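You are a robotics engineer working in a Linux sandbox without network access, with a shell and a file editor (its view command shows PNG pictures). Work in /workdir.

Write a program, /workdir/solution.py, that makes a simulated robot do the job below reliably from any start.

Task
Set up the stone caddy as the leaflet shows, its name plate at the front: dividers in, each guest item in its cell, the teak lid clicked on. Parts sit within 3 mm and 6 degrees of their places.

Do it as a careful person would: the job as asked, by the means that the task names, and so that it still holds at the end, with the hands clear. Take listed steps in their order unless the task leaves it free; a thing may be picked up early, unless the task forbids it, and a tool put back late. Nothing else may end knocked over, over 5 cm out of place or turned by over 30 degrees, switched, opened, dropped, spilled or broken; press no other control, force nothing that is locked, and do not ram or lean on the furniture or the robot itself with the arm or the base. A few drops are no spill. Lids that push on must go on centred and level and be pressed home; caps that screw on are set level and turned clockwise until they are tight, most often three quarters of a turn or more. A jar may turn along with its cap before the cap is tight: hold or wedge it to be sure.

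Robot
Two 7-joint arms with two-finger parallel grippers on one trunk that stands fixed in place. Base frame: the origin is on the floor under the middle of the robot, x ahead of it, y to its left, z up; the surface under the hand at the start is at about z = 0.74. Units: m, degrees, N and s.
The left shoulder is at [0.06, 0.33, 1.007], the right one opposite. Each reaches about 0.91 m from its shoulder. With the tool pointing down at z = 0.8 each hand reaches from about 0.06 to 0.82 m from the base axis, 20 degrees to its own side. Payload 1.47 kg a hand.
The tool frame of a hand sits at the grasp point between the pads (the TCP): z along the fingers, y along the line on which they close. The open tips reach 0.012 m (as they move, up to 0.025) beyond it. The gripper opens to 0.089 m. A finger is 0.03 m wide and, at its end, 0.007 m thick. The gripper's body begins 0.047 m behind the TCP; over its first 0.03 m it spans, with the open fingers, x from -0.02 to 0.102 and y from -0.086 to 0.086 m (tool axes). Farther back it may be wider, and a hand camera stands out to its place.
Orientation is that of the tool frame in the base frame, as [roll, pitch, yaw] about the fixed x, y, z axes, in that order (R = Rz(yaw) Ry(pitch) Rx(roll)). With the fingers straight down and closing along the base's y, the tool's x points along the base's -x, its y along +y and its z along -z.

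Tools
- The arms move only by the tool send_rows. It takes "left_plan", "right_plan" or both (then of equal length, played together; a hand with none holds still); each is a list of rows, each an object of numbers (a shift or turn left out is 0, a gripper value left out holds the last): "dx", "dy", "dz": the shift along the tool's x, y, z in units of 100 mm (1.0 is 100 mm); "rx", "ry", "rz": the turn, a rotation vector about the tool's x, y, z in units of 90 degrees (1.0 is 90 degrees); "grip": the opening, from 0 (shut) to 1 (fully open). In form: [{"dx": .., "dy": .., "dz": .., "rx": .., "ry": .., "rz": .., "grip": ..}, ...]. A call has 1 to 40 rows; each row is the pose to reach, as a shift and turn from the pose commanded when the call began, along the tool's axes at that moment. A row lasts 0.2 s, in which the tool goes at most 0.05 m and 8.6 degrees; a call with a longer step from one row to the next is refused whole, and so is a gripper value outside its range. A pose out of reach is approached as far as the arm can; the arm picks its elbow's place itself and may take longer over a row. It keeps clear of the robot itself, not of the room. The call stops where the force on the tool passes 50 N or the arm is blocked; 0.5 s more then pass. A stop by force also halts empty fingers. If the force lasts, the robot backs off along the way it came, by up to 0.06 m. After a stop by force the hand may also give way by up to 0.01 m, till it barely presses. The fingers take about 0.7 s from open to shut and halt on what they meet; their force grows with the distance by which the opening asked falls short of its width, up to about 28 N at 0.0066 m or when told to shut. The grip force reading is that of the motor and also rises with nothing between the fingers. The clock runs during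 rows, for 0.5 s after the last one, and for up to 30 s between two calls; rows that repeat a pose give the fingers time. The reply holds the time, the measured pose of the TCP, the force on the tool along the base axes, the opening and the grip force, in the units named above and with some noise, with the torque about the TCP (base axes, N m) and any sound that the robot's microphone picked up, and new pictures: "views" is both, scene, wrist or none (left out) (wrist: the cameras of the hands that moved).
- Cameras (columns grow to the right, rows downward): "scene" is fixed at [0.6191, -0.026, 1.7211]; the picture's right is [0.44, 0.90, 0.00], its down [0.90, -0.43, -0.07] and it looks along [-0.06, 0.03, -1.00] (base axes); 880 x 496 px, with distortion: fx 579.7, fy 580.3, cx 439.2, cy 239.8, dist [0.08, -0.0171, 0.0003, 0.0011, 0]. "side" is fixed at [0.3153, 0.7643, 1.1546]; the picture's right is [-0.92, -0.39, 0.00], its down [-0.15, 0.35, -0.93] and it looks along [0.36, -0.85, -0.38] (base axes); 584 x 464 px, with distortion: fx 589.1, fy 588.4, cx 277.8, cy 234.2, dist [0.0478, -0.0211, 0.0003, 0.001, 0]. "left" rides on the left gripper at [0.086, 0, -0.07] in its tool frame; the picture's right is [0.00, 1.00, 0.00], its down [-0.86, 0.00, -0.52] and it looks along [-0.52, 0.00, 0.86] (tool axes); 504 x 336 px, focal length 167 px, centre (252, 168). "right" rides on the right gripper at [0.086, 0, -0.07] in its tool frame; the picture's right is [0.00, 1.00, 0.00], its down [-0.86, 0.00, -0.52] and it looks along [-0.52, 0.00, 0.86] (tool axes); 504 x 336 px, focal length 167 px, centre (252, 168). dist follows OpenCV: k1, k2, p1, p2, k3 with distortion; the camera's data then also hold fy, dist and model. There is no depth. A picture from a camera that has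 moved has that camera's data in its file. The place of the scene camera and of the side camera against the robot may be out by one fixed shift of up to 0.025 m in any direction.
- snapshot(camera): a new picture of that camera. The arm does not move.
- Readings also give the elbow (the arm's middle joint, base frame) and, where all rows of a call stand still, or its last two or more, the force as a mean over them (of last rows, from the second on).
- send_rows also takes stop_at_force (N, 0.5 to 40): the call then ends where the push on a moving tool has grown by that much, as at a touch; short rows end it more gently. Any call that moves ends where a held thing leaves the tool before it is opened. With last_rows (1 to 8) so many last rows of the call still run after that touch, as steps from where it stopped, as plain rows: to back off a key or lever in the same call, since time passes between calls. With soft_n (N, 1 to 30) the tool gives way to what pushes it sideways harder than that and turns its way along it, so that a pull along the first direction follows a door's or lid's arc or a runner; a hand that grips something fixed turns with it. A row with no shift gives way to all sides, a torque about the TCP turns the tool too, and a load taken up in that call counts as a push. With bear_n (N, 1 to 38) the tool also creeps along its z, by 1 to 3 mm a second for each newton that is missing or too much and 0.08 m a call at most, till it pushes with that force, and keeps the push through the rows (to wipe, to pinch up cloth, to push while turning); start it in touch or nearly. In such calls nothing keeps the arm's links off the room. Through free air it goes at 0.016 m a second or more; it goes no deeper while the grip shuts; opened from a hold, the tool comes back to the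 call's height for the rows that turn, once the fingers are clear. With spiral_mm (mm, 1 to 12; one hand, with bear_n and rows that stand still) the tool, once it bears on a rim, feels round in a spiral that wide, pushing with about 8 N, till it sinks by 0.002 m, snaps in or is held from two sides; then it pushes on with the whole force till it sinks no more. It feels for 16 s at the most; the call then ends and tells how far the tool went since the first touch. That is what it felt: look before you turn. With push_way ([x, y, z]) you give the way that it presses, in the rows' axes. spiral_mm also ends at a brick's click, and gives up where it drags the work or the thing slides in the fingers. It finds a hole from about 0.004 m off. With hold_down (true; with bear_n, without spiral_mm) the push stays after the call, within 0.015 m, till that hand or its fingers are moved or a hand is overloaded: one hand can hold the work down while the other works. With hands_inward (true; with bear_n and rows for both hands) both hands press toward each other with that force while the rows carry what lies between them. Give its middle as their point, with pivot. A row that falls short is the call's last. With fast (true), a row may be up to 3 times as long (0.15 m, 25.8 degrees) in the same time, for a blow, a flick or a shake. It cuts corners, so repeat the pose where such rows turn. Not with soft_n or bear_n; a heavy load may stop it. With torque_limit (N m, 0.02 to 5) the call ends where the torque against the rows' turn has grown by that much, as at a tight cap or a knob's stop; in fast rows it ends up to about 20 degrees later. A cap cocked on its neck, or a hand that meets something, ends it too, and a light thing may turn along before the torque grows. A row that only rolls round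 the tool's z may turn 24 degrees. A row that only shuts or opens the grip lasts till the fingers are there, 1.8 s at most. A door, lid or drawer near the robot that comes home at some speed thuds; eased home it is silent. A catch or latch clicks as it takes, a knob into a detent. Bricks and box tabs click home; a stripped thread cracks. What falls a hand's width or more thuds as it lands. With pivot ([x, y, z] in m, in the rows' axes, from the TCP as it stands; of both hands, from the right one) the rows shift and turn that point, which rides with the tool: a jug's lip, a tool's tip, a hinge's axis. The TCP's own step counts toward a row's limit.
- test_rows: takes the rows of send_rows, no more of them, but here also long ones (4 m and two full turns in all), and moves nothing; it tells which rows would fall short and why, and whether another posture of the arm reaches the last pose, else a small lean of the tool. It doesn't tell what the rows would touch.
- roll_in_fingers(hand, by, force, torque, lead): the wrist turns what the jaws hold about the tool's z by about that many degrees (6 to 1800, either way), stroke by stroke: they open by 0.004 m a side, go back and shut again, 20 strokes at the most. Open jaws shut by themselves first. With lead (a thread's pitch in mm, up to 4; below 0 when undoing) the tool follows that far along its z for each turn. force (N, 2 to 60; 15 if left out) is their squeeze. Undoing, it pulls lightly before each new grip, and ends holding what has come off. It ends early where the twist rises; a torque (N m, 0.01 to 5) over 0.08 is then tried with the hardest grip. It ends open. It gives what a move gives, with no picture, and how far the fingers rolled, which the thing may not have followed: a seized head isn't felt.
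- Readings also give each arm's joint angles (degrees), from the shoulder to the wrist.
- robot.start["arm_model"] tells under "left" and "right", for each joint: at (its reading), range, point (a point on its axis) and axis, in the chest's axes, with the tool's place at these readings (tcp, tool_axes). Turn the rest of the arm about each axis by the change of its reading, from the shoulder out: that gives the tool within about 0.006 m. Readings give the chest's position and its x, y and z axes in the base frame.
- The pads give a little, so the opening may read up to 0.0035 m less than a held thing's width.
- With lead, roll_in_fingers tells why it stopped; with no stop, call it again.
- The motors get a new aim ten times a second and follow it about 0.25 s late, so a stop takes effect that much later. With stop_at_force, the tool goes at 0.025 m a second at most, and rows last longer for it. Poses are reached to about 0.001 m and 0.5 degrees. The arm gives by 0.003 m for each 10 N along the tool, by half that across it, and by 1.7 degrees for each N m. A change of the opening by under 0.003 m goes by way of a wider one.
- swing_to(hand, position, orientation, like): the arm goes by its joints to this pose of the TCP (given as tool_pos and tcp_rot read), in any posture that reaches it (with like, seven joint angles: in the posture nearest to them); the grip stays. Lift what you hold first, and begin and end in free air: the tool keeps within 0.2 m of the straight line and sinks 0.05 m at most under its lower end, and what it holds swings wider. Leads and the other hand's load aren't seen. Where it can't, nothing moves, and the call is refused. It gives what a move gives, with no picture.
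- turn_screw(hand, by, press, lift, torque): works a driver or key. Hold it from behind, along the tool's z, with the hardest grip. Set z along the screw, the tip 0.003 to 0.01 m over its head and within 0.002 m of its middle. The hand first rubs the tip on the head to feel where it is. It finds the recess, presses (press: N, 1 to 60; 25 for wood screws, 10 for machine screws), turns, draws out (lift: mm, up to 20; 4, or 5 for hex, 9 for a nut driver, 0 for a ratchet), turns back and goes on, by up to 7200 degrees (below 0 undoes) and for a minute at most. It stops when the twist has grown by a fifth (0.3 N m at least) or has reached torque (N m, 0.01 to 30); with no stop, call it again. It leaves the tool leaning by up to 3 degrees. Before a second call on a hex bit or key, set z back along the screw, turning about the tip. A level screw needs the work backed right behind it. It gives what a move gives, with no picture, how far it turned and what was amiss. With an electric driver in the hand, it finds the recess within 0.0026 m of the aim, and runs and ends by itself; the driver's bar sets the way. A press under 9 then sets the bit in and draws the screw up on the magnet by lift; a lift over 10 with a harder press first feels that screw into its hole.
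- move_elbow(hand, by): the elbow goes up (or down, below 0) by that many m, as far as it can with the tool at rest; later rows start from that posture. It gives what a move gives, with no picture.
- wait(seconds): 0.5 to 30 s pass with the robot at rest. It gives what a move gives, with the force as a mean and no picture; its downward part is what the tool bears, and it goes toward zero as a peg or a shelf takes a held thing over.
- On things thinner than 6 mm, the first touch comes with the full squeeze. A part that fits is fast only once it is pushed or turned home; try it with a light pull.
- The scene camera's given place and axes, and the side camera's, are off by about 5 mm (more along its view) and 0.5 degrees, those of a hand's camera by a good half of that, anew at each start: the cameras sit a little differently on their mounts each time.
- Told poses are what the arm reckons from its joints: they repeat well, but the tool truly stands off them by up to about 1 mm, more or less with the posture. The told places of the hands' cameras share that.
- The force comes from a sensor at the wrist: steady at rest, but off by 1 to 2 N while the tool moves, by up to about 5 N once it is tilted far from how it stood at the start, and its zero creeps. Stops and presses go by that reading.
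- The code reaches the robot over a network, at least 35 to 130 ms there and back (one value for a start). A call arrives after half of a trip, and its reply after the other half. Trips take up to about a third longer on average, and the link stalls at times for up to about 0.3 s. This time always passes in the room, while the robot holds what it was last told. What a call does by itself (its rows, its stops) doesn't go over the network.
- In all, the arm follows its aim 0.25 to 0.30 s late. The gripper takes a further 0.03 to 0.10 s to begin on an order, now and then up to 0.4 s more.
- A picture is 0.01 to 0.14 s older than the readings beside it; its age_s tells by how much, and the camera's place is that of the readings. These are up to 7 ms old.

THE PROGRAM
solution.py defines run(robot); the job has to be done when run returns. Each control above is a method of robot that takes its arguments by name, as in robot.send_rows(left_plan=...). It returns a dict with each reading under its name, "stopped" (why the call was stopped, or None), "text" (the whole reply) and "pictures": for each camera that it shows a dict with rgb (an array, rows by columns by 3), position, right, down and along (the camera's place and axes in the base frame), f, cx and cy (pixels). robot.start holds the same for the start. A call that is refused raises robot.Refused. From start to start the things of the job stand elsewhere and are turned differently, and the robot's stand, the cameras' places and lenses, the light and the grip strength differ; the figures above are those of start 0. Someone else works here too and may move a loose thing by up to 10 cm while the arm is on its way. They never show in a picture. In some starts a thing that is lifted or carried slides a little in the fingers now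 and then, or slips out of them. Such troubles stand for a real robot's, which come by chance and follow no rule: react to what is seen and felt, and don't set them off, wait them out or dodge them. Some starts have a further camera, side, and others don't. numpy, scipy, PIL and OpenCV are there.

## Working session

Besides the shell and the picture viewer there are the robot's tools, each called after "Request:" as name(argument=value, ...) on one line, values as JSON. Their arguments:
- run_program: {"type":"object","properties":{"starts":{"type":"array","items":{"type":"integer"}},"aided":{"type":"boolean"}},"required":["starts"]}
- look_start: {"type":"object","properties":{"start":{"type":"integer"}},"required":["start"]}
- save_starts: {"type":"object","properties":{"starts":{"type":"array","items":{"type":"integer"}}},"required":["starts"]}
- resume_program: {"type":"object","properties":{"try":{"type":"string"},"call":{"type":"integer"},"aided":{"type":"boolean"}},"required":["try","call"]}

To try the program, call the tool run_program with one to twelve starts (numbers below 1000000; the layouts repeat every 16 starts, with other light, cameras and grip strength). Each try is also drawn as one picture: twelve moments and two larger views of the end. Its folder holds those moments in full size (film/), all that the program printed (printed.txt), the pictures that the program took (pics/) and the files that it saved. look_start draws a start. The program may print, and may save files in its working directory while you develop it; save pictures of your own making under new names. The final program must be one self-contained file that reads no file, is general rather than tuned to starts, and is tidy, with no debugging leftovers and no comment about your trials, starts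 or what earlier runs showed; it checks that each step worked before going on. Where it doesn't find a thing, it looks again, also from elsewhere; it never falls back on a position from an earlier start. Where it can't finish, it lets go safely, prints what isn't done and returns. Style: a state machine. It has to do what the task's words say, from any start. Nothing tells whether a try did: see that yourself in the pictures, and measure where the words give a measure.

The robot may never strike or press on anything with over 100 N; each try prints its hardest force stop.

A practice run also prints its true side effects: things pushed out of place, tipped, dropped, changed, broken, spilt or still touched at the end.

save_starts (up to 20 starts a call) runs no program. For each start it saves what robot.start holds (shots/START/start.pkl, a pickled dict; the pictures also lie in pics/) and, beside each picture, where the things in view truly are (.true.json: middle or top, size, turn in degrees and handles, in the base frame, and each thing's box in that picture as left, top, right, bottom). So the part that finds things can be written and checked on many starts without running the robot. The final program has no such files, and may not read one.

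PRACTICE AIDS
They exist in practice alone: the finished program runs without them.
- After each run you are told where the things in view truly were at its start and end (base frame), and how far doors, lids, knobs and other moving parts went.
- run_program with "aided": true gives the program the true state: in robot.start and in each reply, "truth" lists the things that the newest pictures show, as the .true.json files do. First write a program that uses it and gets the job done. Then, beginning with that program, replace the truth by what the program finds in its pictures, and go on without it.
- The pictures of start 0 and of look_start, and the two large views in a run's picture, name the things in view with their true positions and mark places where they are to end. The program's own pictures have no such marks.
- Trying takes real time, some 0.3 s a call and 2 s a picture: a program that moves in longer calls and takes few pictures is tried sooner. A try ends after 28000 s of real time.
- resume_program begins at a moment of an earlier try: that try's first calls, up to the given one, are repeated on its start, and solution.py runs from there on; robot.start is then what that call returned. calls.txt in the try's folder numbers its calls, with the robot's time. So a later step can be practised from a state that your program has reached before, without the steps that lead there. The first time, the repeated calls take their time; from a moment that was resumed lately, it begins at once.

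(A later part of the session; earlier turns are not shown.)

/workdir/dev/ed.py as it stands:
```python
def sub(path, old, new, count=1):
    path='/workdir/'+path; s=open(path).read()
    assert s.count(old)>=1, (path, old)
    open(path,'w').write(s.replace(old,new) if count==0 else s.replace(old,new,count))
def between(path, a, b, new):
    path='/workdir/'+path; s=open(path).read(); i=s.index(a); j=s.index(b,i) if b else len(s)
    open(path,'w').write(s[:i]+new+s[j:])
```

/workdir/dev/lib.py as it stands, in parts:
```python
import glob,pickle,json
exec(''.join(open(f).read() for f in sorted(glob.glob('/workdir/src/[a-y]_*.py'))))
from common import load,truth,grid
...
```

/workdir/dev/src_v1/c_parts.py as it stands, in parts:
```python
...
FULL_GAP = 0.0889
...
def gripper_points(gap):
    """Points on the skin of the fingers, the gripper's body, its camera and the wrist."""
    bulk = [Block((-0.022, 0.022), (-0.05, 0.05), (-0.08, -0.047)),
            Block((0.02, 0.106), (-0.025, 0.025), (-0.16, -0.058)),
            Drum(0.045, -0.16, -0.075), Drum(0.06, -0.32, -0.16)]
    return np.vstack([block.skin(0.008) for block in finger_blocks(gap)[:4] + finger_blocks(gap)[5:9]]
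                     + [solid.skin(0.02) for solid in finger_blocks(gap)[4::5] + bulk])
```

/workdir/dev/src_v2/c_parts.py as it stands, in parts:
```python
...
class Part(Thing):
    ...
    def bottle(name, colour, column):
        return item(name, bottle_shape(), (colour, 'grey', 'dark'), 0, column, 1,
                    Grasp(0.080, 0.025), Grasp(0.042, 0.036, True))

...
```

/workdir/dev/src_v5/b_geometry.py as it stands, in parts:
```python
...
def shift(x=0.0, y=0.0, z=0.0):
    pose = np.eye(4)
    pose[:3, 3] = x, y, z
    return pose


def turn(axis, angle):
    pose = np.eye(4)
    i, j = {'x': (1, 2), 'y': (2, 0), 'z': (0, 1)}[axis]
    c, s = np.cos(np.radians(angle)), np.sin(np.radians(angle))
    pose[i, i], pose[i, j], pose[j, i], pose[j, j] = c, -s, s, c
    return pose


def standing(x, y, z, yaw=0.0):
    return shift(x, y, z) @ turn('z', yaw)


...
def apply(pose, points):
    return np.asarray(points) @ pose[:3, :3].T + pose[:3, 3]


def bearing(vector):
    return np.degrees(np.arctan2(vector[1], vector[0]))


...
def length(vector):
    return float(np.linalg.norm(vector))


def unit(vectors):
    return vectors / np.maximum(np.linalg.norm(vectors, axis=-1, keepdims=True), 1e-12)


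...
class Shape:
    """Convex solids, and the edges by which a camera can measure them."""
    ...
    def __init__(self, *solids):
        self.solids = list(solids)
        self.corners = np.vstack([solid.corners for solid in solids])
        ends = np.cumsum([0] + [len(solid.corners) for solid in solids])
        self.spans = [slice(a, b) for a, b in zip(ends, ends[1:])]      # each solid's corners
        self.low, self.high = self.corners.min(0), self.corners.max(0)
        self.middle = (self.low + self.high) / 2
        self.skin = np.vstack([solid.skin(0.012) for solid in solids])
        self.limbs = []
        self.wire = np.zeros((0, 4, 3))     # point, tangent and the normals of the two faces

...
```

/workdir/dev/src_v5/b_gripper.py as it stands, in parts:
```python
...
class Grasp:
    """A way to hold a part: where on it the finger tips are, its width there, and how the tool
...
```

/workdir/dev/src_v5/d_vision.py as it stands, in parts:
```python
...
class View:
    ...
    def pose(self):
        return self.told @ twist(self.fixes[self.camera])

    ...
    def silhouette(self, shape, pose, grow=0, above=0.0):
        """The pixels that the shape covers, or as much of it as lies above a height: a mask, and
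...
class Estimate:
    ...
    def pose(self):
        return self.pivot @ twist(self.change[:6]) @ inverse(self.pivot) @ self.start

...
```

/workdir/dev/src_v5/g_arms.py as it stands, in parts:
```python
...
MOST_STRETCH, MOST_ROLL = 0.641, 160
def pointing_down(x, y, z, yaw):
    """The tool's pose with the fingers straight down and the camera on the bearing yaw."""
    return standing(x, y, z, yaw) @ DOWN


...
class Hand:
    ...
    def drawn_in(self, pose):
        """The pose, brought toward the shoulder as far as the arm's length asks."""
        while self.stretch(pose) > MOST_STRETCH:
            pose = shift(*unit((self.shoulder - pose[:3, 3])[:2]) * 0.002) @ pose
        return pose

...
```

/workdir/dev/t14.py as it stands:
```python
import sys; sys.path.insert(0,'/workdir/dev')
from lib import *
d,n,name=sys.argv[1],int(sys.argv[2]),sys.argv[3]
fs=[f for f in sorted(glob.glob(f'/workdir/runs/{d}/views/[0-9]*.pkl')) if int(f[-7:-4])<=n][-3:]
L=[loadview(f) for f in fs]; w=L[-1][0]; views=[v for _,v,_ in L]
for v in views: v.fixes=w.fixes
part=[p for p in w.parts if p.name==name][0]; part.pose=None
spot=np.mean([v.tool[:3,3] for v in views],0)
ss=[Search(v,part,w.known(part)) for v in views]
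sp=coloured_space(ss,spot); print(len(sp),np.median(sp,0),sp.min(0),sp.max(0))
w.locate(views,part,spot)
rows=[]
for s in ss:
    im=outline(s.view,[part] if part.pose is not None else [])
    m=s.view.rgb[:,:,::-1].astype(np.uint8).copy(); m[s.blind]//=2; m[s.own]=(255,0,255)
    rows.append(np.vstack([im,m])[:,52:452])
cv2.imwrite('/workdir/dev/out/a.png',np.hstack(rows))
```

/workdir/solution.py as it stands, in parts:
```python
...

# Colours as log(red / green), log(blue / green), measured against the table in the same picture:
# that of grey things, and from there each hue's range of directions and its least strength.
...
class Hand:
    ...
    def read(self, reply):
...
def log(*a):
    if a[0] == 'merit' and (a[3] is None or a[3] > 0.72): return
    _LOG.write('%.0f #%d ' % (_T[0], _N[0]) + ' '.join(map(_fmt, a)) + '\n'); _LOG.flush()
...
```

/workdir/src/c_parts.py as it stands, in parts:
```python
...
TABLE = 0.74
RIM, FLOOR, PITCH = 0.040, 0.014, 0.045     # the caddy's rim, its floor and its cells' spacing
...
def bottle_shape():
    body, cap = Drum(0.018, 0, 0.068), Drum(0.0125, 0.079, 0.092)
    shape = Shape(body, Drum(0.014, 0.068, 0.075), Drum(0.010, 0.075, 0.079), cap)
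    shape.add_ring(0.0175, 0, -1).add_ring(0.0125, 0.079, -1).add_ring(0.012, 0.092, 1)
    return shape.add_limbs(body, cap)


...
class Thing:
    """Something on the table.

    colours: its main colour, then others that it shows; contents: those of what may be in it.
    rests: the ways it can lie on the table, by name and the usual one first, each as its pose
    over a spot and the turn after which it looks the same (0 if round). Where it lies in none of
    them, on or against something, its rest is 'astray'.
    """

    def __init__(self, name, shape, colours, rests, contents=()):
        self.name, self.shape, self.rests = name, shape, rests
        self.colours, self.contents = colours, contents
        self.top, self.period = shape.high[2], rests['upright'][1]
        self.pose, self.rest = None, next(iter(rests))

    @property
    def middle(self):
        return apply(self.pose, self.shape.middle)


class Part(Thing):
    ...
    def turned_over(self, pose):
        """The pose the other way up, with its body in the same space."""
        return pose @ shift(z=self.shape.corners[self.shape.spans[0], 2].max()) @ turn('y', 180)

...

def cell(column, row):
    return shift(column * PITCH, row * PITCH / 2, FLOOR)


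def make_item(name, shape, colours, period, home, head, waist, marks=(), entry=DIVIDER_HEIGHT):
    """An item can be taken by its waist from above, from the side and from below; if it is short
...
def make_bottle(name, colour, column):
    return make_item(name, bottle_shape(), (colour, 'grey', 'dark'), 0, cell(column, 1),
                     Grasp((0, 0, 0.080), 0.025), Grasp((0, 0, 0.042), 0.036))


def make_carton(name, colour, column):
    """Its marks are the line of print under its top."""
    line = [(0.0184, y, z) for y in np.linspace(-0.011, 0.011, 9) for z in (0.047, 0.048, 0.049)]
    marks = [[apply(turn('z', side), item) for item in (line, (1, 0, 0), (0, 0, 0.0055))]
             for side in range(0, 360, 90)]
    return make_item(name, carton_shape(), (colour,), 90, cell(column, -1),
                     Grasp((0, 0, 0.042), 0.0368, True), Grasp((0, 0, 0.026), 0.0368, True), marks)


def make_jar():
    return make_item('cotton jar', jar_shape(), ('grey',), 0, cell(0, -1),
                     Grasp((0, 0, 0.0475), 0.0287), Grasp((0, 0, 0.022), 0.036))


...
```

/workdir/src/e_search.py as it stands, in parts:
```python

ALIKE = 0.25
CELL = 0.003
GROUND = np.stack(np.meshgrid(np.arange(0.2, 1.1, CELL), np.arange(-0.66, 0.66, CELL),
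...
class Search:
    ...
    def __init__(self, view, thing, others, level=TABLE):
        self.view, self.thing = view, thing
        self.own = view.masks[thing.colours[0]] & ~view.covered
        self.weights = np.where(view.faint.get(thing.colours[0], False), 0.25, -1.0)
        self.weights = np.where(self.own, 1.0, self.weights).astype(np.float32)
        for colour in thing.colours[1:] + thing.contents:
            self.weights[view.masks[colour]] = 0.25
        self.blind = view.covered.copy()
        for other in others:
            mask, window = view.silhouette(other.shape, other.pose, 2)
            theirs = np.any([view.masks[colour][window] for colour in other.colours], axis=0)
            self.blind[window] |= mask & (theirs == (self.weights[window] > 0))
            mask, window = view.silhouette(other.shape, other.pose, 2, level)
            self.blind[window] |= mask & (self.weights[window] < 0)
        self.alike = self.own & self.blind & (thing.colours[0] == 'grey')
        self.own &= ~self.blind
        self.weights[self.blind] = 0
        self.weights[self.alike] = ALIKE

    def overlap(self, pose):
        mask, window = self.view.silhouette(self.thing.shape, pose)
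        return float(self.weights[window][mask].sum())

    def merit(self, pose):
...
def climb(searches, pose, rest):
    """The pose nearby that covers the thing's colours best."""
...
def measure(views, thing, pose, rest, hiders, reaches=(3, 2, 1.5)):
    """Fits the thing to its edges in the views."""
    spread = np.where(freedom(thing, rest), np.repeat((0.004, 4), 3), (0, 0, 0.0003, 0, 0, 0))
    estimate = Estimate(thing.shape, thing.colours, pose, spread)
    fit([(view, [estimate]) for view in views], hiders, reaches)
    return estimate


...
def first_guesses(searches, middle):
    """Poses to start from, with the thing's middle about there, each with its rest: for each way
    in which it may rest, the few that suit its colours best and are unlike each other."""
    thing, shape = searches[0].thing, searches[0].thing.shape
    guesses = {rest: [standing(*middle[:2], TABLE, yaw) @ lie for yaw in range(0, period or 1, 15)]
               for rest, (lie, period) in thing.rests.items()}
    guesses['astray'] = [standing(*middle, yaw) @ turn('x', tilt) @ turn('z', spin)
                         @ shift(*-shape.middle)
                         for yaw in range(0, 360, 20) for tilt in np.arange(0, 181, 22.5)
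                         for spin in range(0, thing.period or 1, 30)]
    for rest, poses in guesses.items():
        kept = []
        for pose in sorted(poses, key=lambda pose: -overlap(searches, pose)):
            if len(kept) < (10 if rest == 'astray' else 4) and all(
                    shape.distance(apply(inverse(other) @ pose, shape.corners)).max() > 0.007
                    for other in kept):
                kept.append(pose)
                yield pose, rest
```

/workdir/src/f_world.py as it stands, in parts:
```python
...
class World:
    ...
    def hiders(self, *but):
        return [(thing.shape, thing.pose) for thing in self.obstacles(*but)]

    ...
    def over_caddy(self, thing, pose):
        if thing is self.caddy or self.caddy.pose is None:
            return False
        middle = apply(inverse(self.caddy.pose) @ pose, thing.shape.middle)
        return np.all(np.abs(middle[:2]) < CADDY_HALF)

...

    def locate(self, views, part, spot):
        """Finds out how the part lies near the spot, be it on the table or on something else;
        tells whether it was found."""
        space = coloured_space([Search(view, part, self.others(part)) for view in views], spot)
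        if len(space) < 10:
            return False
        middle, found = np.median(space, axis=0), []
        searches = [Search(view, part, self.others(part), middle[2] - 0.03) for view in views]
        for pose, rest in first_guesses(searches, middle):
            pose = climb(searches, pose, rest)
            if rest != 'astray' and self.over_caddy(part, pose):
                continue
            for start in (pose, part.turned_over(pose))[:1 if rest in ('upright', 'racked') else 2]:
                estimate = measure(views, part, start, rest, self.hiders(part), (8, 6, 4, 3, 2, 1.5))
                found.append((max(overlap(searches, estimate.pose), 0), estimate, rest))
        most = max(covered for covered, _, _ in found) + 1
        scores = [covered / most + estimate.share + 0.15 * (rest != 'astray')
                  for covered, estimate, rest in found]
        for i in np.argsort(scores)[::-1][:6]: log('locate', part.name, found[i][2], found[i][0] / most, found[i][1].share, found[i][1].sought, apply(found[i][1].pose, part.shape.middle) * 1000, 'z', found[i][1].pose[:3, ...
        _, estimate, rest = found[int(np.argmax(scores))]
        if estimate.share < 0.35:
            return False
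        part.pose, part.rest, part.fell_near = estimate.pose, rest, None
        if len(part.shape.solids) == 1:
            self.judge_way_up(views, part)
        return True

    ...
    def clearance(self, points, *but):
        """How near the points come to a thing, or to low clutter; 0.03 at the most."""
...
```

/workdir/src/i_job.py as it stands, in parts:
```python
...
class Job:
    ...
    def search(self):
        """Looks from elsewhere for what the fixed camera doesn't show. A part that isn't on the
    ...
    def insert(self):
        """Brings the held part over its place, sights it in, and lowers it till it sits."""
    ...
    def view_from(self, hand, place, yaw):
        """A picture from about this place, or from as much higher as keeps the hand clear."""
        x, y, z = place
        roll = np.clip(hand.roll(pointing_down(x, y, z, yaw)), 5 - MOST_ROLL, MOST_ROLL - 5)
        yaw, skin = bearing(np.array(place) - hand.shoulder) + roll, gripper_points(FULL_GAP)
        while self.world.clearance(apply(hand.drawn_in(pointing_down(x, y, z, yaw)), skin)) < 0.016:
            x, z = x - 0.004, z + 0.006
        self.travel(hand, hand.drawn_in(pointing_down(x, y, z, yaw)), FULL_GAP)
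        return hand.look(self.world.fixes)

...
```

View /workdir/dev/out/a1.png

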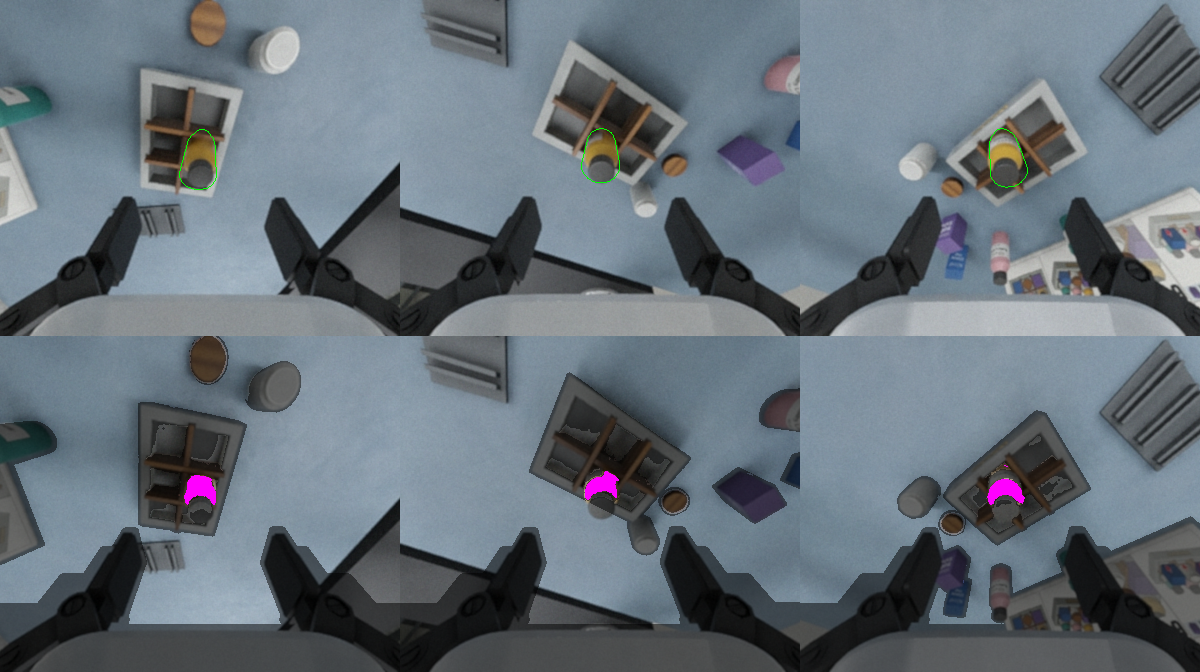

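View /workdir/dev/out/a2.png

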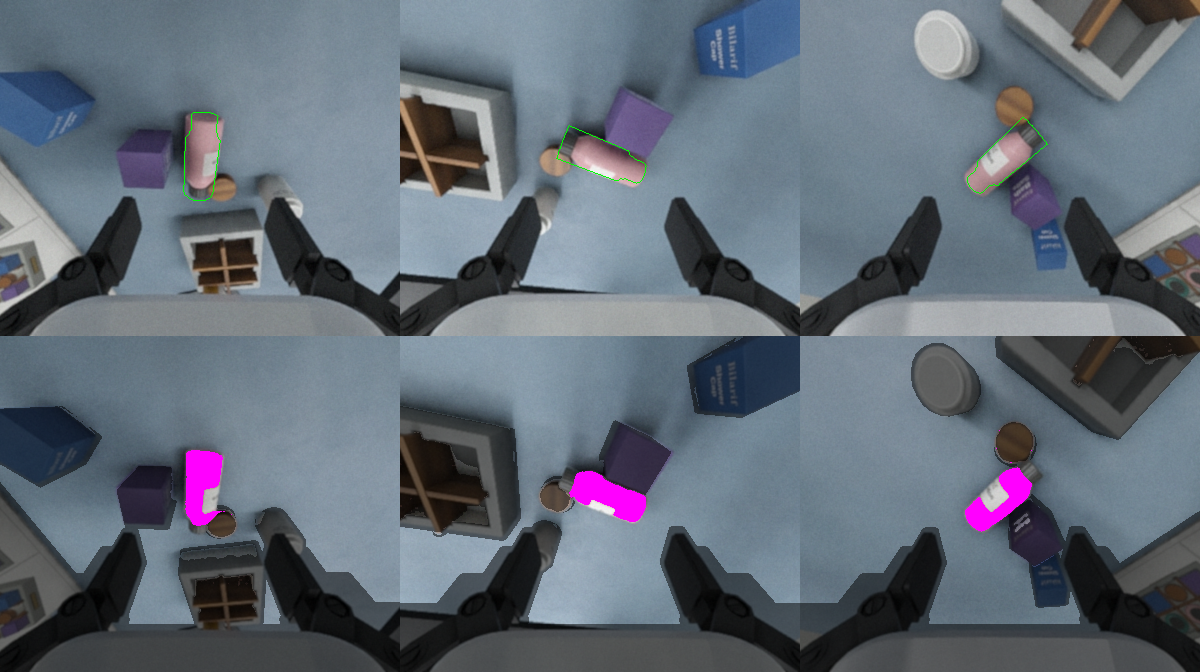

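```bash
cd /workdir; cp -r src dev/src_v6; cat dev/ed.py; cat > /tmp/e.py <<'EOF'
import sys; sys.path.insert(0,'/workdir/dev')
from ed import *
sub('src/c_parts.py', """    them, on or against something, its rest is 'astray'.
    \"\"\"
""", """    them, on or against something, its rest is 'astray'. cap: the shape of a dark end, if it has one.
    \"\"\"
""")
sub('src/c_parts.py', """        self.pose, self.rest = None, next(iter(rests))
""", """        self.pose, self.rest, self.cap = None, next(iter(rests)), None
""")
sub('src/c_parts.py', """    return make_item(name, bottle_shape(), (colour, 'grey', 'dark'), 0, cell(column, 1),
                     Grasp((0, 0, 0.080), 0.025), Grasp((0, 0, 0.042), 0.036))
""", """    bottle = make_item(name, bottle_shape(), (colour, 'grey', 'dark'), 0, cell(column, 1),
                       Grasp((0, 0, 0.080), 0.025), Grasp((0, 0, 0.042), 0.036))
    bottle.cap = Shape(bottle.shape.solids[-1])
    return bottle
""")
sub('src/e_search.py', """        self.weights[self.alike] = ALIKE

    def overlap(self, pose):
        mask, window = self.view.silhouette(self.thing.shape, pose)
        return float(self.weights[window][mask].sum())
""", """        self.weights[self.alike] = 0.25
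        dark = (view.light < -0.45) & ~self.own & (self.weights > 0)
        self.cap_gain = np.where(dark, 0.75, -1.5 * self.own)

    def overlap(self, pose):
        \"\"\"How well the thing's outline covers its colours, and that of its cap the dark.\"\"\"
        mask, window = self.view.silhouette(self.thing.shape, pose)
        total, cap = self.weights[window][mask].sum(), self.thing.cap
        if cap and unit(self.view.pose[:3, 3] - apply(pose, cap.middle)) @ pose[:3, 2] > -0.6:
            mask, window = self.view.silhouette(cap, pose)
            total += self.cap_gain[window][mask].sum()
        return float(total)
""")
sub('src/e_search.py', "ALIKE = 0.25\n", "")
EOF
python /tmp/e.py; cd dev; python t14.py 033_start19 170 shampoo; python t14.py 033_start19 197 shampoo;  python t14.py 033_start19 265 'body lotion'; python t14.py 033_start19 290 'body lotion'; python t14.py 033_start18 277 'shampoo'
```

```text
def sub(path, old, new, count=1):
    path='/workdir/'+path; s=open(path).read()
    assert s.count(old)>=1, (path, old)
    open(path,'w').write(s.replace(old,new) if count==0 else s.replace(old,new,count))
def between(path, a, b, new):
    path='/workdir/'+path; s=open(path).read(); i=s.index(a); j=s.index(b,i) if b else len(s)
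    open(path,'w').write(s[:i]+new+s[j:])
193 [ 0.52406667 -0.0653      0.79      ] [ 0.50806667 -0.0813      0.762     ] [ 0.53606667 -0.0493      0.818     ]
locate shampoo astray 1.0 0.2 437 [536.74 -76.03 798.56] z [ 0.6  -0.79  0.11]
locate shampoo astray 1.0 0.2 434 [536.8  -75.86 798.4 ] z [ 0.6  -0.79  0.11]
locate shampoo astray 0.9 0.22 355 [533.13 -69.93 799.88] z [ 0.71 -0.43  0.56]
locate shampoo astray 0.9 0.21 366 [533.21 -68.95 801.16] z [ 0.71 -0.45  0.54]
locate shampoo astray 0.9 0.2 362 [533.2  -69.04 801.14] z [ 0.71 -0.45  0.54]
locate shampoo astray 0.93 0.17 385 [534.56 -62.27 795.27] z [ 0.96  0.25 -0.14]
182 [ 0.52333333 -0.06456667  0.79      ] [ 0.50733333 -0.08056667  0.762     ] [ 0.53533333 -0.05256667  0.814     ]
locate shampoo astray 1.0 0.22 426 [539.67 -78.4  795.88] z [ 0.62 -0.78  0.07]
locate shampoo astray 0.9 0.21 367 [533.28 -68.46 800.6 ] z [ 0.71 -0.45  0.54]
locate shampoo astray 0.86 0.25 444 [515.9  -63.36 801.17] z [-0.19 -0.97 -0.18]
locate shampoo astray 0.86 0.24 447 [515.9  -63.4  801.17] z [-0.19 -0.97 -0.18]
locate shampoo astray 0.9 0.18 366 [530.31 -68.56 806.43] z [ 0.63 -0.42  0.65]
locate shampoo astray 0.89 0.19 388 [532.92 -70.61 805.33] z [ 0.69 -0.46  0.55]
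927 [ 0.5514     -0.25023333  0.762     ] [ 0.5234     -0.28223333  0.742     ] [ 0.5714     -0.20223333  0.79      ]
locate body lotion fallen 1.0 0.71 417 [ 550.38 -236.71  758.34] z [ 0.24  0.97 -0.  ]
locate body lotion fallen 0.82 0.5 365 [ 552.72 -227.    758.32] z [ 0.24  0.97 -0.  ]
locate body lotion fallen 0.82 0.5 365 [ 552.73 -226.99  758.32] z [ 0.24  0.97 -0.  ]
locate body lotion fallen 0.76 0.47 364 [ 553.17 -224.9   758.31] z [ 0.23  0.97 -0.  ]
locate body lotion fallen 0.73 0.48 398 [ 546.49 -252.47  758.26] z [-0.24 -0.97 -0.  ]
locate body lotion fallen 0.73 0.48 398 [ 546.54 -252.32  758.24] z [-0.24 -0.97 -0.  ]
623 [ 0.4795 -0.2722  0.762 ] [ 0.4355 -0.3242  0.742 ] [ 0.5035 -0.2522  0.79  ]
locate body lotion fallen 1.0 0.77 465 [ 462.96 -294.65  758.34] z [-0.66 -0.75 -0.  ]
locate body lotion fallen 1.0 0.77 465 [ 462.97 -294.64  758.35] z [-0.66 -0.75 -0.  ]
locate body lotion fallen 1.0 0.77 465 [ 462.97 -294.64  758.35] z [-0.66 -0.75 -0.  ]
locate body lotion fallen 1.0 0.77 465 [ 462.95 -294.66  758.33] z [-0.66 -0.75 -0.  ]
locate body lotion astray 1.0 0.78 465 [ 462.78 -294.75  758.58] z [-0.67 -0.74  0.01]
locate body lotion astray 1.0 0.75 466 [ 462.77 -294.71  758.53] z [-0.66 -0.75  0.01]
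1212 [0.5743     0.01836667 0.806     ] [ 0.5583     -0.03763333  0.742     ] [0.5943     0.04236667 0.846     ]
locate shampoo astray 1.0 0.87 434 [578.41  -6.01 802.29] z [ 0.12 -0.95 -0.28]
locate shampoo astray 1.0 0.86 433 [578.44  -6.02 802.25] z [ 0.12 -0.95 -0.28]
locate shampoo astray 1.0 0.86 431 [578.43  -6.02 802.23] z [ 0.12 -0.95 -0.28]
locate shampoo astray 1.0 0.86 432 [578.42  -6.01 802.26] z [ 0.12 -0.95 -0.27]
locate shampoo astray 1.0 0.86 434 [578.43  -6.02 802.26] z [ 0.12 -0.95 -0.28]
locate shampoo astray 1.0 0.86 432 [578.41  -6.01 802.26] z [ 0.12 -0.95 -0.27]
```

```bash
cd /workdir; cat > /tmp/e.py <<'EOF'
import sys; sys.path.insert(0,'/workdir/dev')
from ed import *
between('src/f_world.py', """        for pose, rest in first_guesses(searches, middle):""", """        most = max(covered""", """        for pose, rest in self.guesses(searches, part, middle):
            estimate = measure(views, part, pose, rest, self.hiders(part), (8, 6, 4, 3, 2, 1.5))
            found.append((max(overlap(searches, estimate.pose), 0), estimate, rest))
""")
sub('src/f_world.py', """    def locate(self, views, part, spot):""", """    def guesses(self, searches, part, middle):
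        \"\"\"The poses, with their rests, that a part may have whose colours show about the middle:
        those that suit them best, and either way up in a cell of the caddy.\"\"\"
        for pose, rest in first_guesses(searches, middle):
            pose = climb(searches, pose, rest)
            if rest == 'astray' or not self.over_caddy(part, pose):
                yield pose, rest
                if rest in ('fallen', 'astray'):
                    yield part.turned_over(pose), rest
        for column, row in itertools.product((-1, 0, 1), (-1, 1)):
            pose = self.caddy.pose @ cell(column, row)
            if length((pose[:3, 3] - middle)[:2]) < PITCH / 2:
                yield pose, 'astray'
                yield pose @ shift(z=part.top) @ turn('y', 180), 'astray'

    def locate(self, views, part, spot):""")
EOF
python /tmp/e.py; cd dev; python t14.py 033_start19 170 shampoo; python t14.py 033_start19 197 shampoo
```

```text
193 [ 0.52406667 -0.0653      0.79      ] [ 0.50806667 -0.0813      0.762     ] [ 0.53606667 -0.0493      0.818     ]
locate shampoo astray 0.87 0.77 331 [520.08 -61.3  800.16] z [-0.01  0.    1.  ]
locate shampoo astray 1.0 0.2 437 [536.74 -76.03 798.56] z [ 0.6  -0.79  0.11]
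locate shampoo astray 1.0 0.2 434 [536.8  -75.86 798.4 ] z [ 0.6  -0.79  0.11]
locate shampoo astray 0.9 0.22 355 [533.13 -69.93 799.88] z [ 0.71 -0.43  0.56]
locate shampoo astray 0.9 0.21 366 [533.21 -68.95 801.16] z [ 0.71 -0.45  0.54]
locate shampoo astray 0.9 0.2 362 [533.2  -69.04 801.14] z [ 0.71 -0.45  0.54]
182 [ 0.52333333 -0.06456667  0.79      ] [ 0.50733333 -0.08056667  0.762     ] [ 0.53533333 -0.05256667  0.814     ]
locate shampoo astray 0.87 0.82 334 [520.15 -61.71 800.55] z [-0.01  0.01  1.  ]
locate shampoo astray 1.0 0.22 426 [539.67 -78.4  795.88] z [ 0.62 -0.78  0.07]
locate shampoo astray 0.9 0.21 367 [533.28 -68.46 800.6 ] z [ 0.71 -0.45  0.54]
locate shampoo astray 0.86 0.25 444 [515.9  -63.36 801.17] z [-0.19 -0.97 -0.18]
locate shampoo astray 0.86 0.24 447 [515.9  -63.4  801.17] z [-0.19 -0.97 -0.18]
locate shampoo astray 0.65 0.46 349 [520.15 -61.27 800.39] z [ 0.   -0.03 -1.  ]
```

```bash
cd /workdir; cat > /tmp/e.py <<'EOF'
import sys; sys.path.insert(0,'/workdir/dev')
from ed import *
between('src/i_job.py', '''        """A picture from about this place, or from''', """        while self.world.clearance(apply(hand.drawn_in(pointing_down(x, y, z, yaw))""", '''        """A picture from about this place: not too near the shoulder, and as much higher as keeps
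        the hand clear."""
        away = (np.array(place) - hand.shoulder)[:2]
        x, y, z = *hand.shoulder[:2] + unit(away) * max(length(away), 0.25), place[2]
        roll = np.clip(hand.roll(pointing_down(x, y, z, yaw)), 5 - MOST_ROLL, MOST_ROLL - 5)
        yaw, skin = bearing(away) + roll, gripper_points(FULL_GAP)
''')
sub('src/c_parts.py', "def cell(column, row):", "def cell_pose(column, row):")
sub('src/c_parts.py', " cell(column, 1)", " cell_pose(column, 1)")
sub('src/c_parts.py', " cell(column, -1)", " cell_pose(column, -1)")
sub('src/c_parts.py', " cell(0, -1)", " cell_pose(0, -1)")
sub('src/f_world.py', "@ cell(column, row)", "@ cell_pose(column, row)")
EOF
python /tmp/e.py; cd dev; cp /tmp/loc.txt /tmp/loc_old.txt; time python t13.py '/workdir/runs/0[23][3456]_start*/log.txt' > /tmp/loc.txt; python - <<'EOF'
import re
for a,b in zip(open('/tmp/loc_old.txt'),open('/tmp/loc.txt')):
    m=re.search(r'tilt (\d+): (\w+) err ([\d.]+) lean (\d+) share ([\d.]+)',b)
    bad = not m or float(m[3])>3 or abs(int(m[1])-int(m[4]))>8 or float(m[5])<0.55
    if bad or a.split(':')[1].split()[0]!=b.split(':')[1].split()[0]: print(b.strip(),'| was',a.split(':')[1].strip() if ':' in a else a)
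EOF
nproc
```

```text
024_start12/135.pkl second short divider true [0.549, 0.286, 0.766] tilt 0: NOT FOUND share 0.26 | was NOT FOUND share 0.26
024_start12/145.pkl second short divider true [0.549, 0.286, 0.766] tilt 0: racked err 47.0 lean 0 share 0.58 | was racked err 47.0 lean 0 share 0.58
024_start12/584.pkl cotton jar true [0.459, 0.124, 0.78] tilt 0: NOT FOUND share 0.16 | was NOT FOUND share 0.16
025_start11/579.pkl cotton jar true [0.638, 0.139, 0.78] tilt 0: fallen err 249.0 lean 90 share 0.37 | was fallen err 249.0 lean 90 share 0.37
025_start15/326.pkl shampoo true [0.583, -0.299, 0.758] tilt 90: fallen err 13.9 lean 90 share 0.51 | was fallen err 1.4 lean 90 share 0.36
025_start15/357.pkl shampoo true [0.58, -0.182, 0.758] tilt 90: fallen err 1.2 lean 90 share 0.80 | was astray err 1.4 lean 89 share 0.84
025_start15/427.pkl body lotion true [0.382, 0.022, 0.758] tilt 90: fallen err 12.0 lean 90 share 0.52 | was fallen err 3.6 lean 90 share 0.41
026_start25/339.pkl first short divider true [0.541, 0.104, 0.796] tilt 46: astray err 3.5 lean 52 share 0.81 | was astray err 3.5 lean 52 share 0.81
033_start16/167.pkl shampoo true [0.303, 0.16, 0.758] tilt 90: fallen err 0.8 lean 90 share 0.82 | was astray err 1.0 lean 90 share 0.83
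033_start16/247.pkl body lotion true [0.355, 0.136, 0.758] tilt 90: fallen err 0.9 lean 90 share 0.89 | was astray err 1.3 lean 90 share 0.92
033_start16/344.pkl shower gel true [0.657, 0.073, 0.758] tilt 90: fallen err 0.9 lean 90 share 0.83 | was astray err 1.6 lean 90 share 0.77
033_start16/552.pkl shower cap true [0.43, 0.028, 0.758] tilt 90: fallen err 7.3 lean 90 share 0.53 | was fallen err 7.3 lean 90 share 0.53
033_start19/430.pkl bath salts true [0.429, -0.03, 0.769] tilt 180: upright err 1.0 lean 0 share 0.87 | was upright err 1.0 lean 0 share 0.87
033_start19/457.pkl bath salts true [0.49, 0.053, 0.769] tilt 180: upright err 0.9 lean 0 share 0.91 | was upright err 0.9 lean 0 share 0.91
033_start19/508.pkl shower cap true [0.455, -0.094, 0.758] tilt 90: NOT FOUND share 0.21 | was NOT FOUND share 0.21
033_start19/595.pkl shower cap true [0.516, -0.209, 0.767] tilt 108: astray err 1.0 lean 72 share 0.89 | was astray err 1.0 lean 72 share 0.89
033_start19/755.pkl cotton jar true [0.504, -0.055, 0.81] tilt 34: NOT FOUND share 0.28 | was NOT FOUND share 0.28
033_start19/822.pkl cotton jar true [0.504, -0.055, 0.81] tilt 34: astray err 82.6 lean 45 share 0.50 | was astray err 82.6 lean 45 share 0.50
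2
real	3m34.239s
user	7m2.539s
sys	0m1.350s
```

```bash
cd /workdir/dev; python t14.py 025_start15 326 shampoo; cp out/a.png out/a1.png; python t14.py 025_start15 427 'body lotion'; python t14.py 033_start16 552 'shower cap'; cp out/a.png out/a2.png
```

```text
624 [ 0.58416667 -0.28153333  0.766     ] [ 0.55616667 -0.32953333  0.742     ] [ 0.60016667 -0.25353333  0.794     ]
locate shampoo fallen 0.83 0.51 459 [ 585.66 -312.61  758.48] z [ 0.28 -0.96 -0.  ]
locate shampoo fallen 0.83 0.5 459 [ 585.66 -312.62  758.48] z [ 0.28 -0.96 -0.  ]
locate shampoo fallen 0.83 0.5 459 [ 585.65 -312.62  758.47] z [ 0.28 -0.96 -0.  ]
locate shampoo fallen 0.83 0.5 459 [ 585.65 -312.61  758.47] z [ 0.28 -0.96 -0.  ]
locate shampoo astray 1.0 0.47 421 [ 585.54 -308.42  753.87] z [ 0.31 -0.94 -0.16]
locate shampoo astray 1.0 0.46 421 [ 585.52 -308.52  754.11] z [ 0.3  -0.94 -0.15]
1178 [0.3712     0.02856667 0.762     ] [3.35200000e-01 5.66666667e-04 7.42000000e-01] [0.4112     0.05256667 0.79      ]
locate body lotion fallen 0.94 0.5 433 [388.54  19.59 758.73] z [ 0.91 -0.41 -0.  ]
locate body lotion fallen 0.94 0.49 433 [388.51  19.6  758.74] z [ 0.91 -0.41 -0.  ]
locate body lotion astray 1.0 0.54 434 [385.73  20.87 758.98] z [ 0.91 -0.41 -0.  ]
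locate body lotion fallen 0.78 0.52 432 [393.06  17.51 758.72] z [ 0.91 -0.41 -0.  ]
locate body lotion fallen 0.78 0.52 432 [393.06  17.51 758.73] z [ 0.91 -0.41 -0.  ]
locate body lotion fallen 0.8 0.49 454 [366.43  29.58 758.76] z [-0.91  0.41  0.  ]
474 [0.44836667 0.03196667 0.762     ] [0.40836667 0.00396667 0.742     ] [0.46036667 0.05196667 0.794     ]
locate shower cap fallen 0.79 0.57 324 [452.92  33.31 758.62] z [0.97 0.25 0.  ]
locate shower cap fallen 0.79 0.57 324 [452.92  33.31 758.62] z [-0.97 -0.25 -0.  ]
locate shower cap fallen 0.79 0.57 324 [452.93  33.31 758.62] z [0.97 0.25 0.  ]
locate shower cap fallen 0.79 0.57 324 [452.93  33.31 758.62] z [-0.97 -0.25 -0.  ]
locate shower cap fallen 0.79 0.57 324 [452.92  33.31 758.62] z [-0.97 -0.25 -0.  ]
locate shower cap fallen 0.79 0.57 324 [452.92  33.31 758.62] z [0.97 0.25 0.  ]
   marks 0.0 0.41646475
```

View /workdir/dev/out/a1.png

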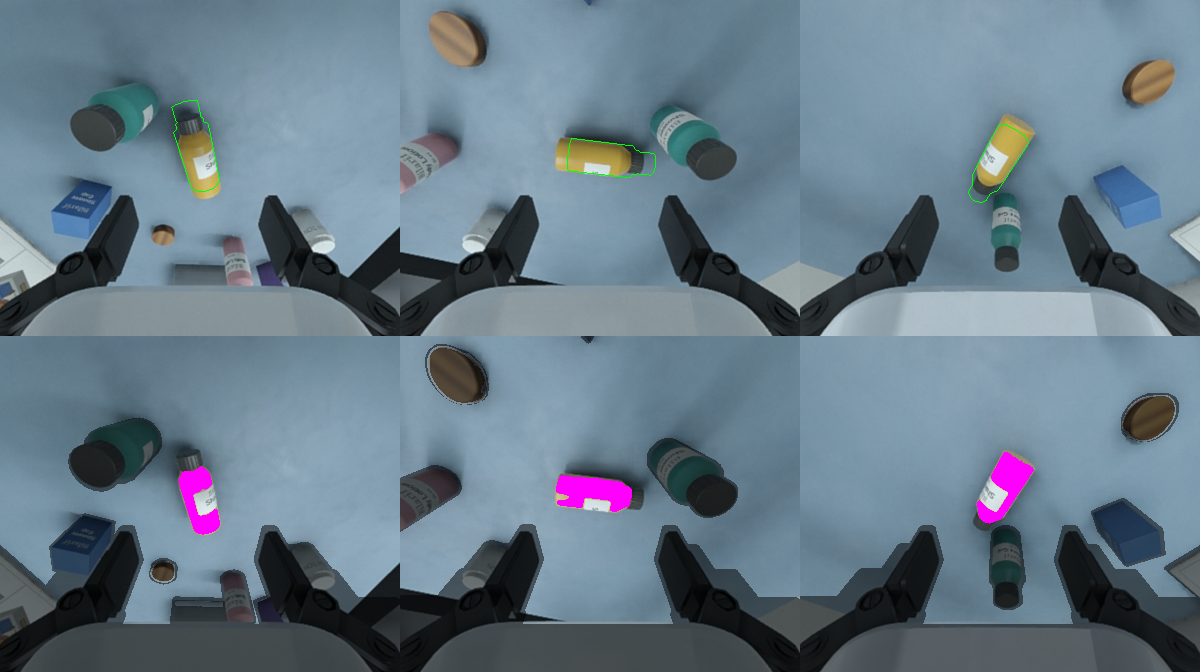

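```bash
cd /workdir; cat > /tmp/e.py <<'EOF'
import sys; sys.path.insert(0,'/workdir/dev')
from ed import *
sub('src/b_geometry.py', """        self.middle = (self.low + self.high) / 2
""", """        self.middle = (self.low + self.high) / 2
        self.core = solids[0].corners.mean(0)       # the middle of the first solid, its body
""")
sub('src/c_parts.py', """shift(z=self.shape.corners[self.shape.spans[0], 2].max())""", """shift(z=2 * self.shape.core[2])""")
between('src/e_search.py', '''    """Poses to start from, with the thing's middle''', """    for rest, poses in guesses.items():""", '''    """Poses to start from, with the thing's body about the middle, each with its rest: for each
    way in which it may rest, the few that suit its colours best and are unlike each other."""
    thing, shape = searches[0].thing, searches[0].thing.shape
    guesses = {rest: [standing(*middle[:2], TABLE, yaw) @ shift(*-apply(lie, shape.core)[:2]) @ lie
                      for yaw in range(0, period or 1, 15)]
               for rest, (lie, period) in thing.rests.items()}
    guesses['astray'] = [standing(*middle, yaw) @ turn('x', tilt) @ turn('z', spin)
                         @ shift(*-shape.core)
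                         for yaw in range(0, 360, 20) for tilt in np.arange(0, 181, 22.5)
                         for spin in range(0, thing.period or 1, 30)]
''')
EOF
python /tmp/e.py; cd dev; cat > cmp.py <<'EOF'
import re
for a,b in zip(open('/tmp/loc_old.txt'),open('/tmp/loc.txt')):
    m=re.search(r'tilt (\d+): (\w+) err ([\d.]+) lean (\d+) share ([\d.]+)',b)
    bad = not m or float(m[3])>3 or abs(int(m[1])-int(m[4]))>8 or float(m[5])<0.55
    if bad or a.split(':')[1].split()[0]!=b.split(':')[1].split()[0]: print(b.strip(),'| was',a.split(':')[1].strip() if ':' in a else a)
EOF
python t13.py '/workdir/runs/0[23][3456]_start*/log.txt' > /tmp/loc.txt; python cmp.py; wc -l /tmp/loc.txt
```

```text
024_start12/135.pkl second short divider true [0.549, 0.286, 0.766] tilt 0: NOT FOUND share 0.26 | was NOT FOUND share 0.26
024_start12/145.pkl second short divider true [0.549, 0.286, 0.766] tilt 0: racked err 47.0 lean 0 share 0.58 | was racked err 47.0 lean 0 share 0.58
024_start12/584.pkl cotton jar true [0.459, 0.124, 0.78] tilt 0: NOT FOUND share 0.15 | was NOT FOUND share 0.16
025_start11/579.pkl cotton jar true [0.638, 0.139, 0.78] tilt 0: fallen err 246.6 lean 90 share 0.35 | was fallen err 249.0 lean 90 share 0.37
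025_start15/357.pkl shampoo true [0.58, -0.182, 0.758] tilt 90: fallen err 1.2 lean 90 share 0.79 | was astray err 1.4 lean 89 share 0.84
026_start25/339.pkl first short divider true [0.541, 0.104, 0.796] tilt 46: astray err 3.5 lean 52 share 0.81 | was astray err 3.5 lean 52 share 0.81
033_start16/167.pkl shampoo true [0.303, 0.16, 0.758] tilt 90: fallen err 0.8 lean 90 share 0.82 | was astray err 1.0 lean 90 share 0.83
033_start16/247.pkl body lotion true [0.355, 0.136, 0.758] tilt 90: fallen err 0.9 lean 90 share 0.89 | was astray err 1.3 lean 90 share 0.92
033_start16/344.pkl shower gel true [0.657, 0.073, 0.758] tilt 90: fallen err 1.4 lean 90 share 0.74 | was astray err 1.6 lean 90 share 0.77
033_start16/552.pkl shower cap true [0.43, 0.028, 0.758] tilt 90: fallen err 7.3 lean 90 share 0.53 | was fallen err 7.3 lean 90 share 0.53
033_start19/430.pkl bath salts true [0.429, -0.03, 0.769] tilt 180: upright err 1.0 lean 0 share 0.87 | was upright err 1.0 lean 0 share 0.87
033_start19/457.pkl bath salts true [0.49, 0.053, 0.769] tilt 180: upright err 0.9 lean 0 share 0.91 | was upright err 0.9 lean 0 share 0.91
033_start19/508.pkl shower cap true [0.455, -0.094, 0.758] tilt 90: NOT FOUND share 0.21 | was NOT FOUND share 0.21
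033_start19/595.pkl shower cap true [0.516, -0.209, 0.767] tilt 108: astray err 1.0 lean 72 share 0.89 | was astray err 1.0 lean 72 share 0.89
033_start19/755.pkl cotton jar true [0.504, -0.055, 0.81] tilt 34: NOT FOUND share 0.27 | was NOT FOUND share 0.28
033_start19/822.pkl cotton jar true [0.504, -0.055, 0.81] tilt 34: astray err 83.0 lean 46 share 0.57 | was astray err 82.6 lean 45 share 0.50
143 /tmp/loc.txt
```

```bash
cd /workdir; sed -i 's/if estimate.share < 0.35:/if estimate.share < 0.45:/' src/f_world.py; awk '{print $NF}' /tmp/loc.txt | sort -n | head -14 | tr '\n' ' '; cat > dev/final.py <<'EOF'
"""Builds the final solution.py: the sources without their log lines."""
import glob,re
s=''.join(open(f).read() for f in sorted(glob.glob('/workdir/src/[a-y]_*.py')))
s=''.join(l for l in s.splitlines(True) if not re.match(r'\s*(for i in .*: )?log\(',l))
s=re.sub(r'\n+(# -{80,}\n# [^\n]*\n# -{80,}\n)\n+',r'\n\n\n\1\n',s)
s=re.sub(r'\n{4,}','\n\n\n',s)
assert not re.search(r'(?<![\w.])log\(',s.replace('as log(red / green), log(blue / green)',''))
compile(s,'s','exec')
import sys
open(sys.argv[1] if len(sys.argv)>1 else '/workdir/solution.py','w').write(s)
EOF
python dev/final.py /tmp/fin.py; awk 'length>100{print FILENAME":"NR": "length": "$0}' /tmp/fin.py; python -m pyflakes /tmp/fin.py 2>&1 | head; python - <<'EOF'
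import re,collections,ast
s=open('/tmp/fin.py').read(); t=ast.parse(s)
names=collections.Counter(re.findall(r'[A-Za-z_]\w+',s))
for n in ast.walk(t):
    if isinstance(n,(ast.FunctionDef,ast.ClassDef)) and names[n.name]<2: print('unused',n.name)
    if isinstance(n,ast.Name) and isinstance(n.ctx,ast.Store) and names[n.id]<2 and len(n.id)>1: print('unused',n.id)
    if isinstance(n,ast.Attribute) and isinstance(n.ctx,ast.Store) and names[n.attr]<2: print('unused attr',n.attr)
    if isinstance(n,ast.FunctionDef):
        used={x.id for x in ast.walk(n) if isinstance(x,ast.Name) and isinstance(x.ctx,ast.Load)}
        for x in ast.walk(n):
            if isinstance(x,ast.Name) and isinstance(x.ctx,ast.Store) and x.id not in used and x.id!='_': print('local unused',n.name,x.id)
        for a in n.args.args:
            if a.arg not in used and a.arg!='self': print('arg unused',n.name,a.arg)
EOF
wc -l /tmp/fin.py
```

```text
0.15 0.21 0.26 0.27 0.35 0.53 0.57 0.58 0.62 0.64 0.65 0.68 0.68 0.69 /tmp/fin.py:347: 104:     rails = [Block((-0.036, 0.036), (y - 0.007, y + 0.007), (0, STAND_TOP)) for y in (-0.045, 0, 0.045)]
/tmp/fin.py:380: 101:     them, on or against something, its rest is 'astray'. cap: the shape of a dark end, if it has one.
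/tmp/fin.py:648: 101:         return np.all((pixels > margin) & (pixels < np.array(self.size[::-1]) - 1 - margin), axis=-1)
/tmp/fin.py:758: 103:             state = np.concatenate([e.change for e in estimates] + [fix * (camera_spread is not None)])
/tmp/fin.py:765: 105:                 miss = ((view.project(placed, camera) - pixels) * normals).sum(1) + e.change[6] * outline
/tmp/fin.py:803: 103:     inside = ([(x, 0, 0.01) for x in across], [(s * (half - 0.01), 0, z) for z in up for s in (-1, 1)])
/tmp/fin.py:808: 107:     spots = spots[np.abs(view.sample(cv2.blur(board, (15, 15)), view.project(spots)[None])[0] - 0.5) < 0.4]
/tmp/fin.py:1110: 106:             pixels, eye = view.project(np.array([points, points - step, points + step])), view.pose[:3, 3]
/tmp/fin.py:1140: 104:         racked = [part.pose for part in self.loose() if part.pose is not None and part.rest == 'racked']
/tmp/fin.py:1153: 105:         fit([(view, [caddy])], self.hiders(self.caddy), camera_spread=(0.02, 0.02, 0.015, 0.5, 0.5, 0.5))
/tmp/fin.py:1201: 104:                     and length(other.middle - part.middle) < 0.25 and self.gone(views[-1], other, 0.1)):
/tmp/fin.py:1246: 102:         if free.share < 0.4 or free.matched < 20 or free.change[2] > 0.0035 or lean_of(free.pose) > 5:
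/tmp/fin.py:1445: 103:         steps = poses[:1] + [step for a, b in zip(poses, poses[1:]) for step in between(a, b, 0.01, 4)]
/tmp/fin.py:1451: 101:     count = int(max(length(span[:2]) / 0.03, np.hypot(turned, np.degrees(length(tilted))) / 7.5)) + 1
/tmp/fin.py:1457: 101:     for inward, height in itertools.product((0, 0.06, 0.12), np.arange(lowest, lowest + 0.25, 0.01)):
/tmp/fin.py:1550: 109:         yield (pointing_down(*top + unit(stroke) * lead, bearing(axis) + flip) @ shift(0.014 * np.sign(lean))
/tmp/fin.py:1559: 101:         return np.mean(rooms) + rooms[-1] + 10 * min(min(rooms) - rooms[0], 0) - 0.2 * length(stroke)
/tmp/fin.py:1581: 102:     score, spun = plan_hold(world, hand, part, world.place_of(part), part.head, PLAY, -0.004, outward)
/tmp/fin.py:1609: 103:     return [[standing(*(start[:2, 3] + span * s), TABLE, yaw_of(start) + turned * t) for s, t in stage]
/tmp/fin.py:1652: 101:     """The hand, and its pose on the caddy, that can slide it farthest along the way; and how far."""
/tmp/fin.py:1833: 107:                 views.append(self.view_from(hand, part.middle + side * 0.06 + (0, 0, 0.06), bearing(side)))
python3.13: No module named pyflakes
unused onto_level
2189 /tmp/fin.py
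```

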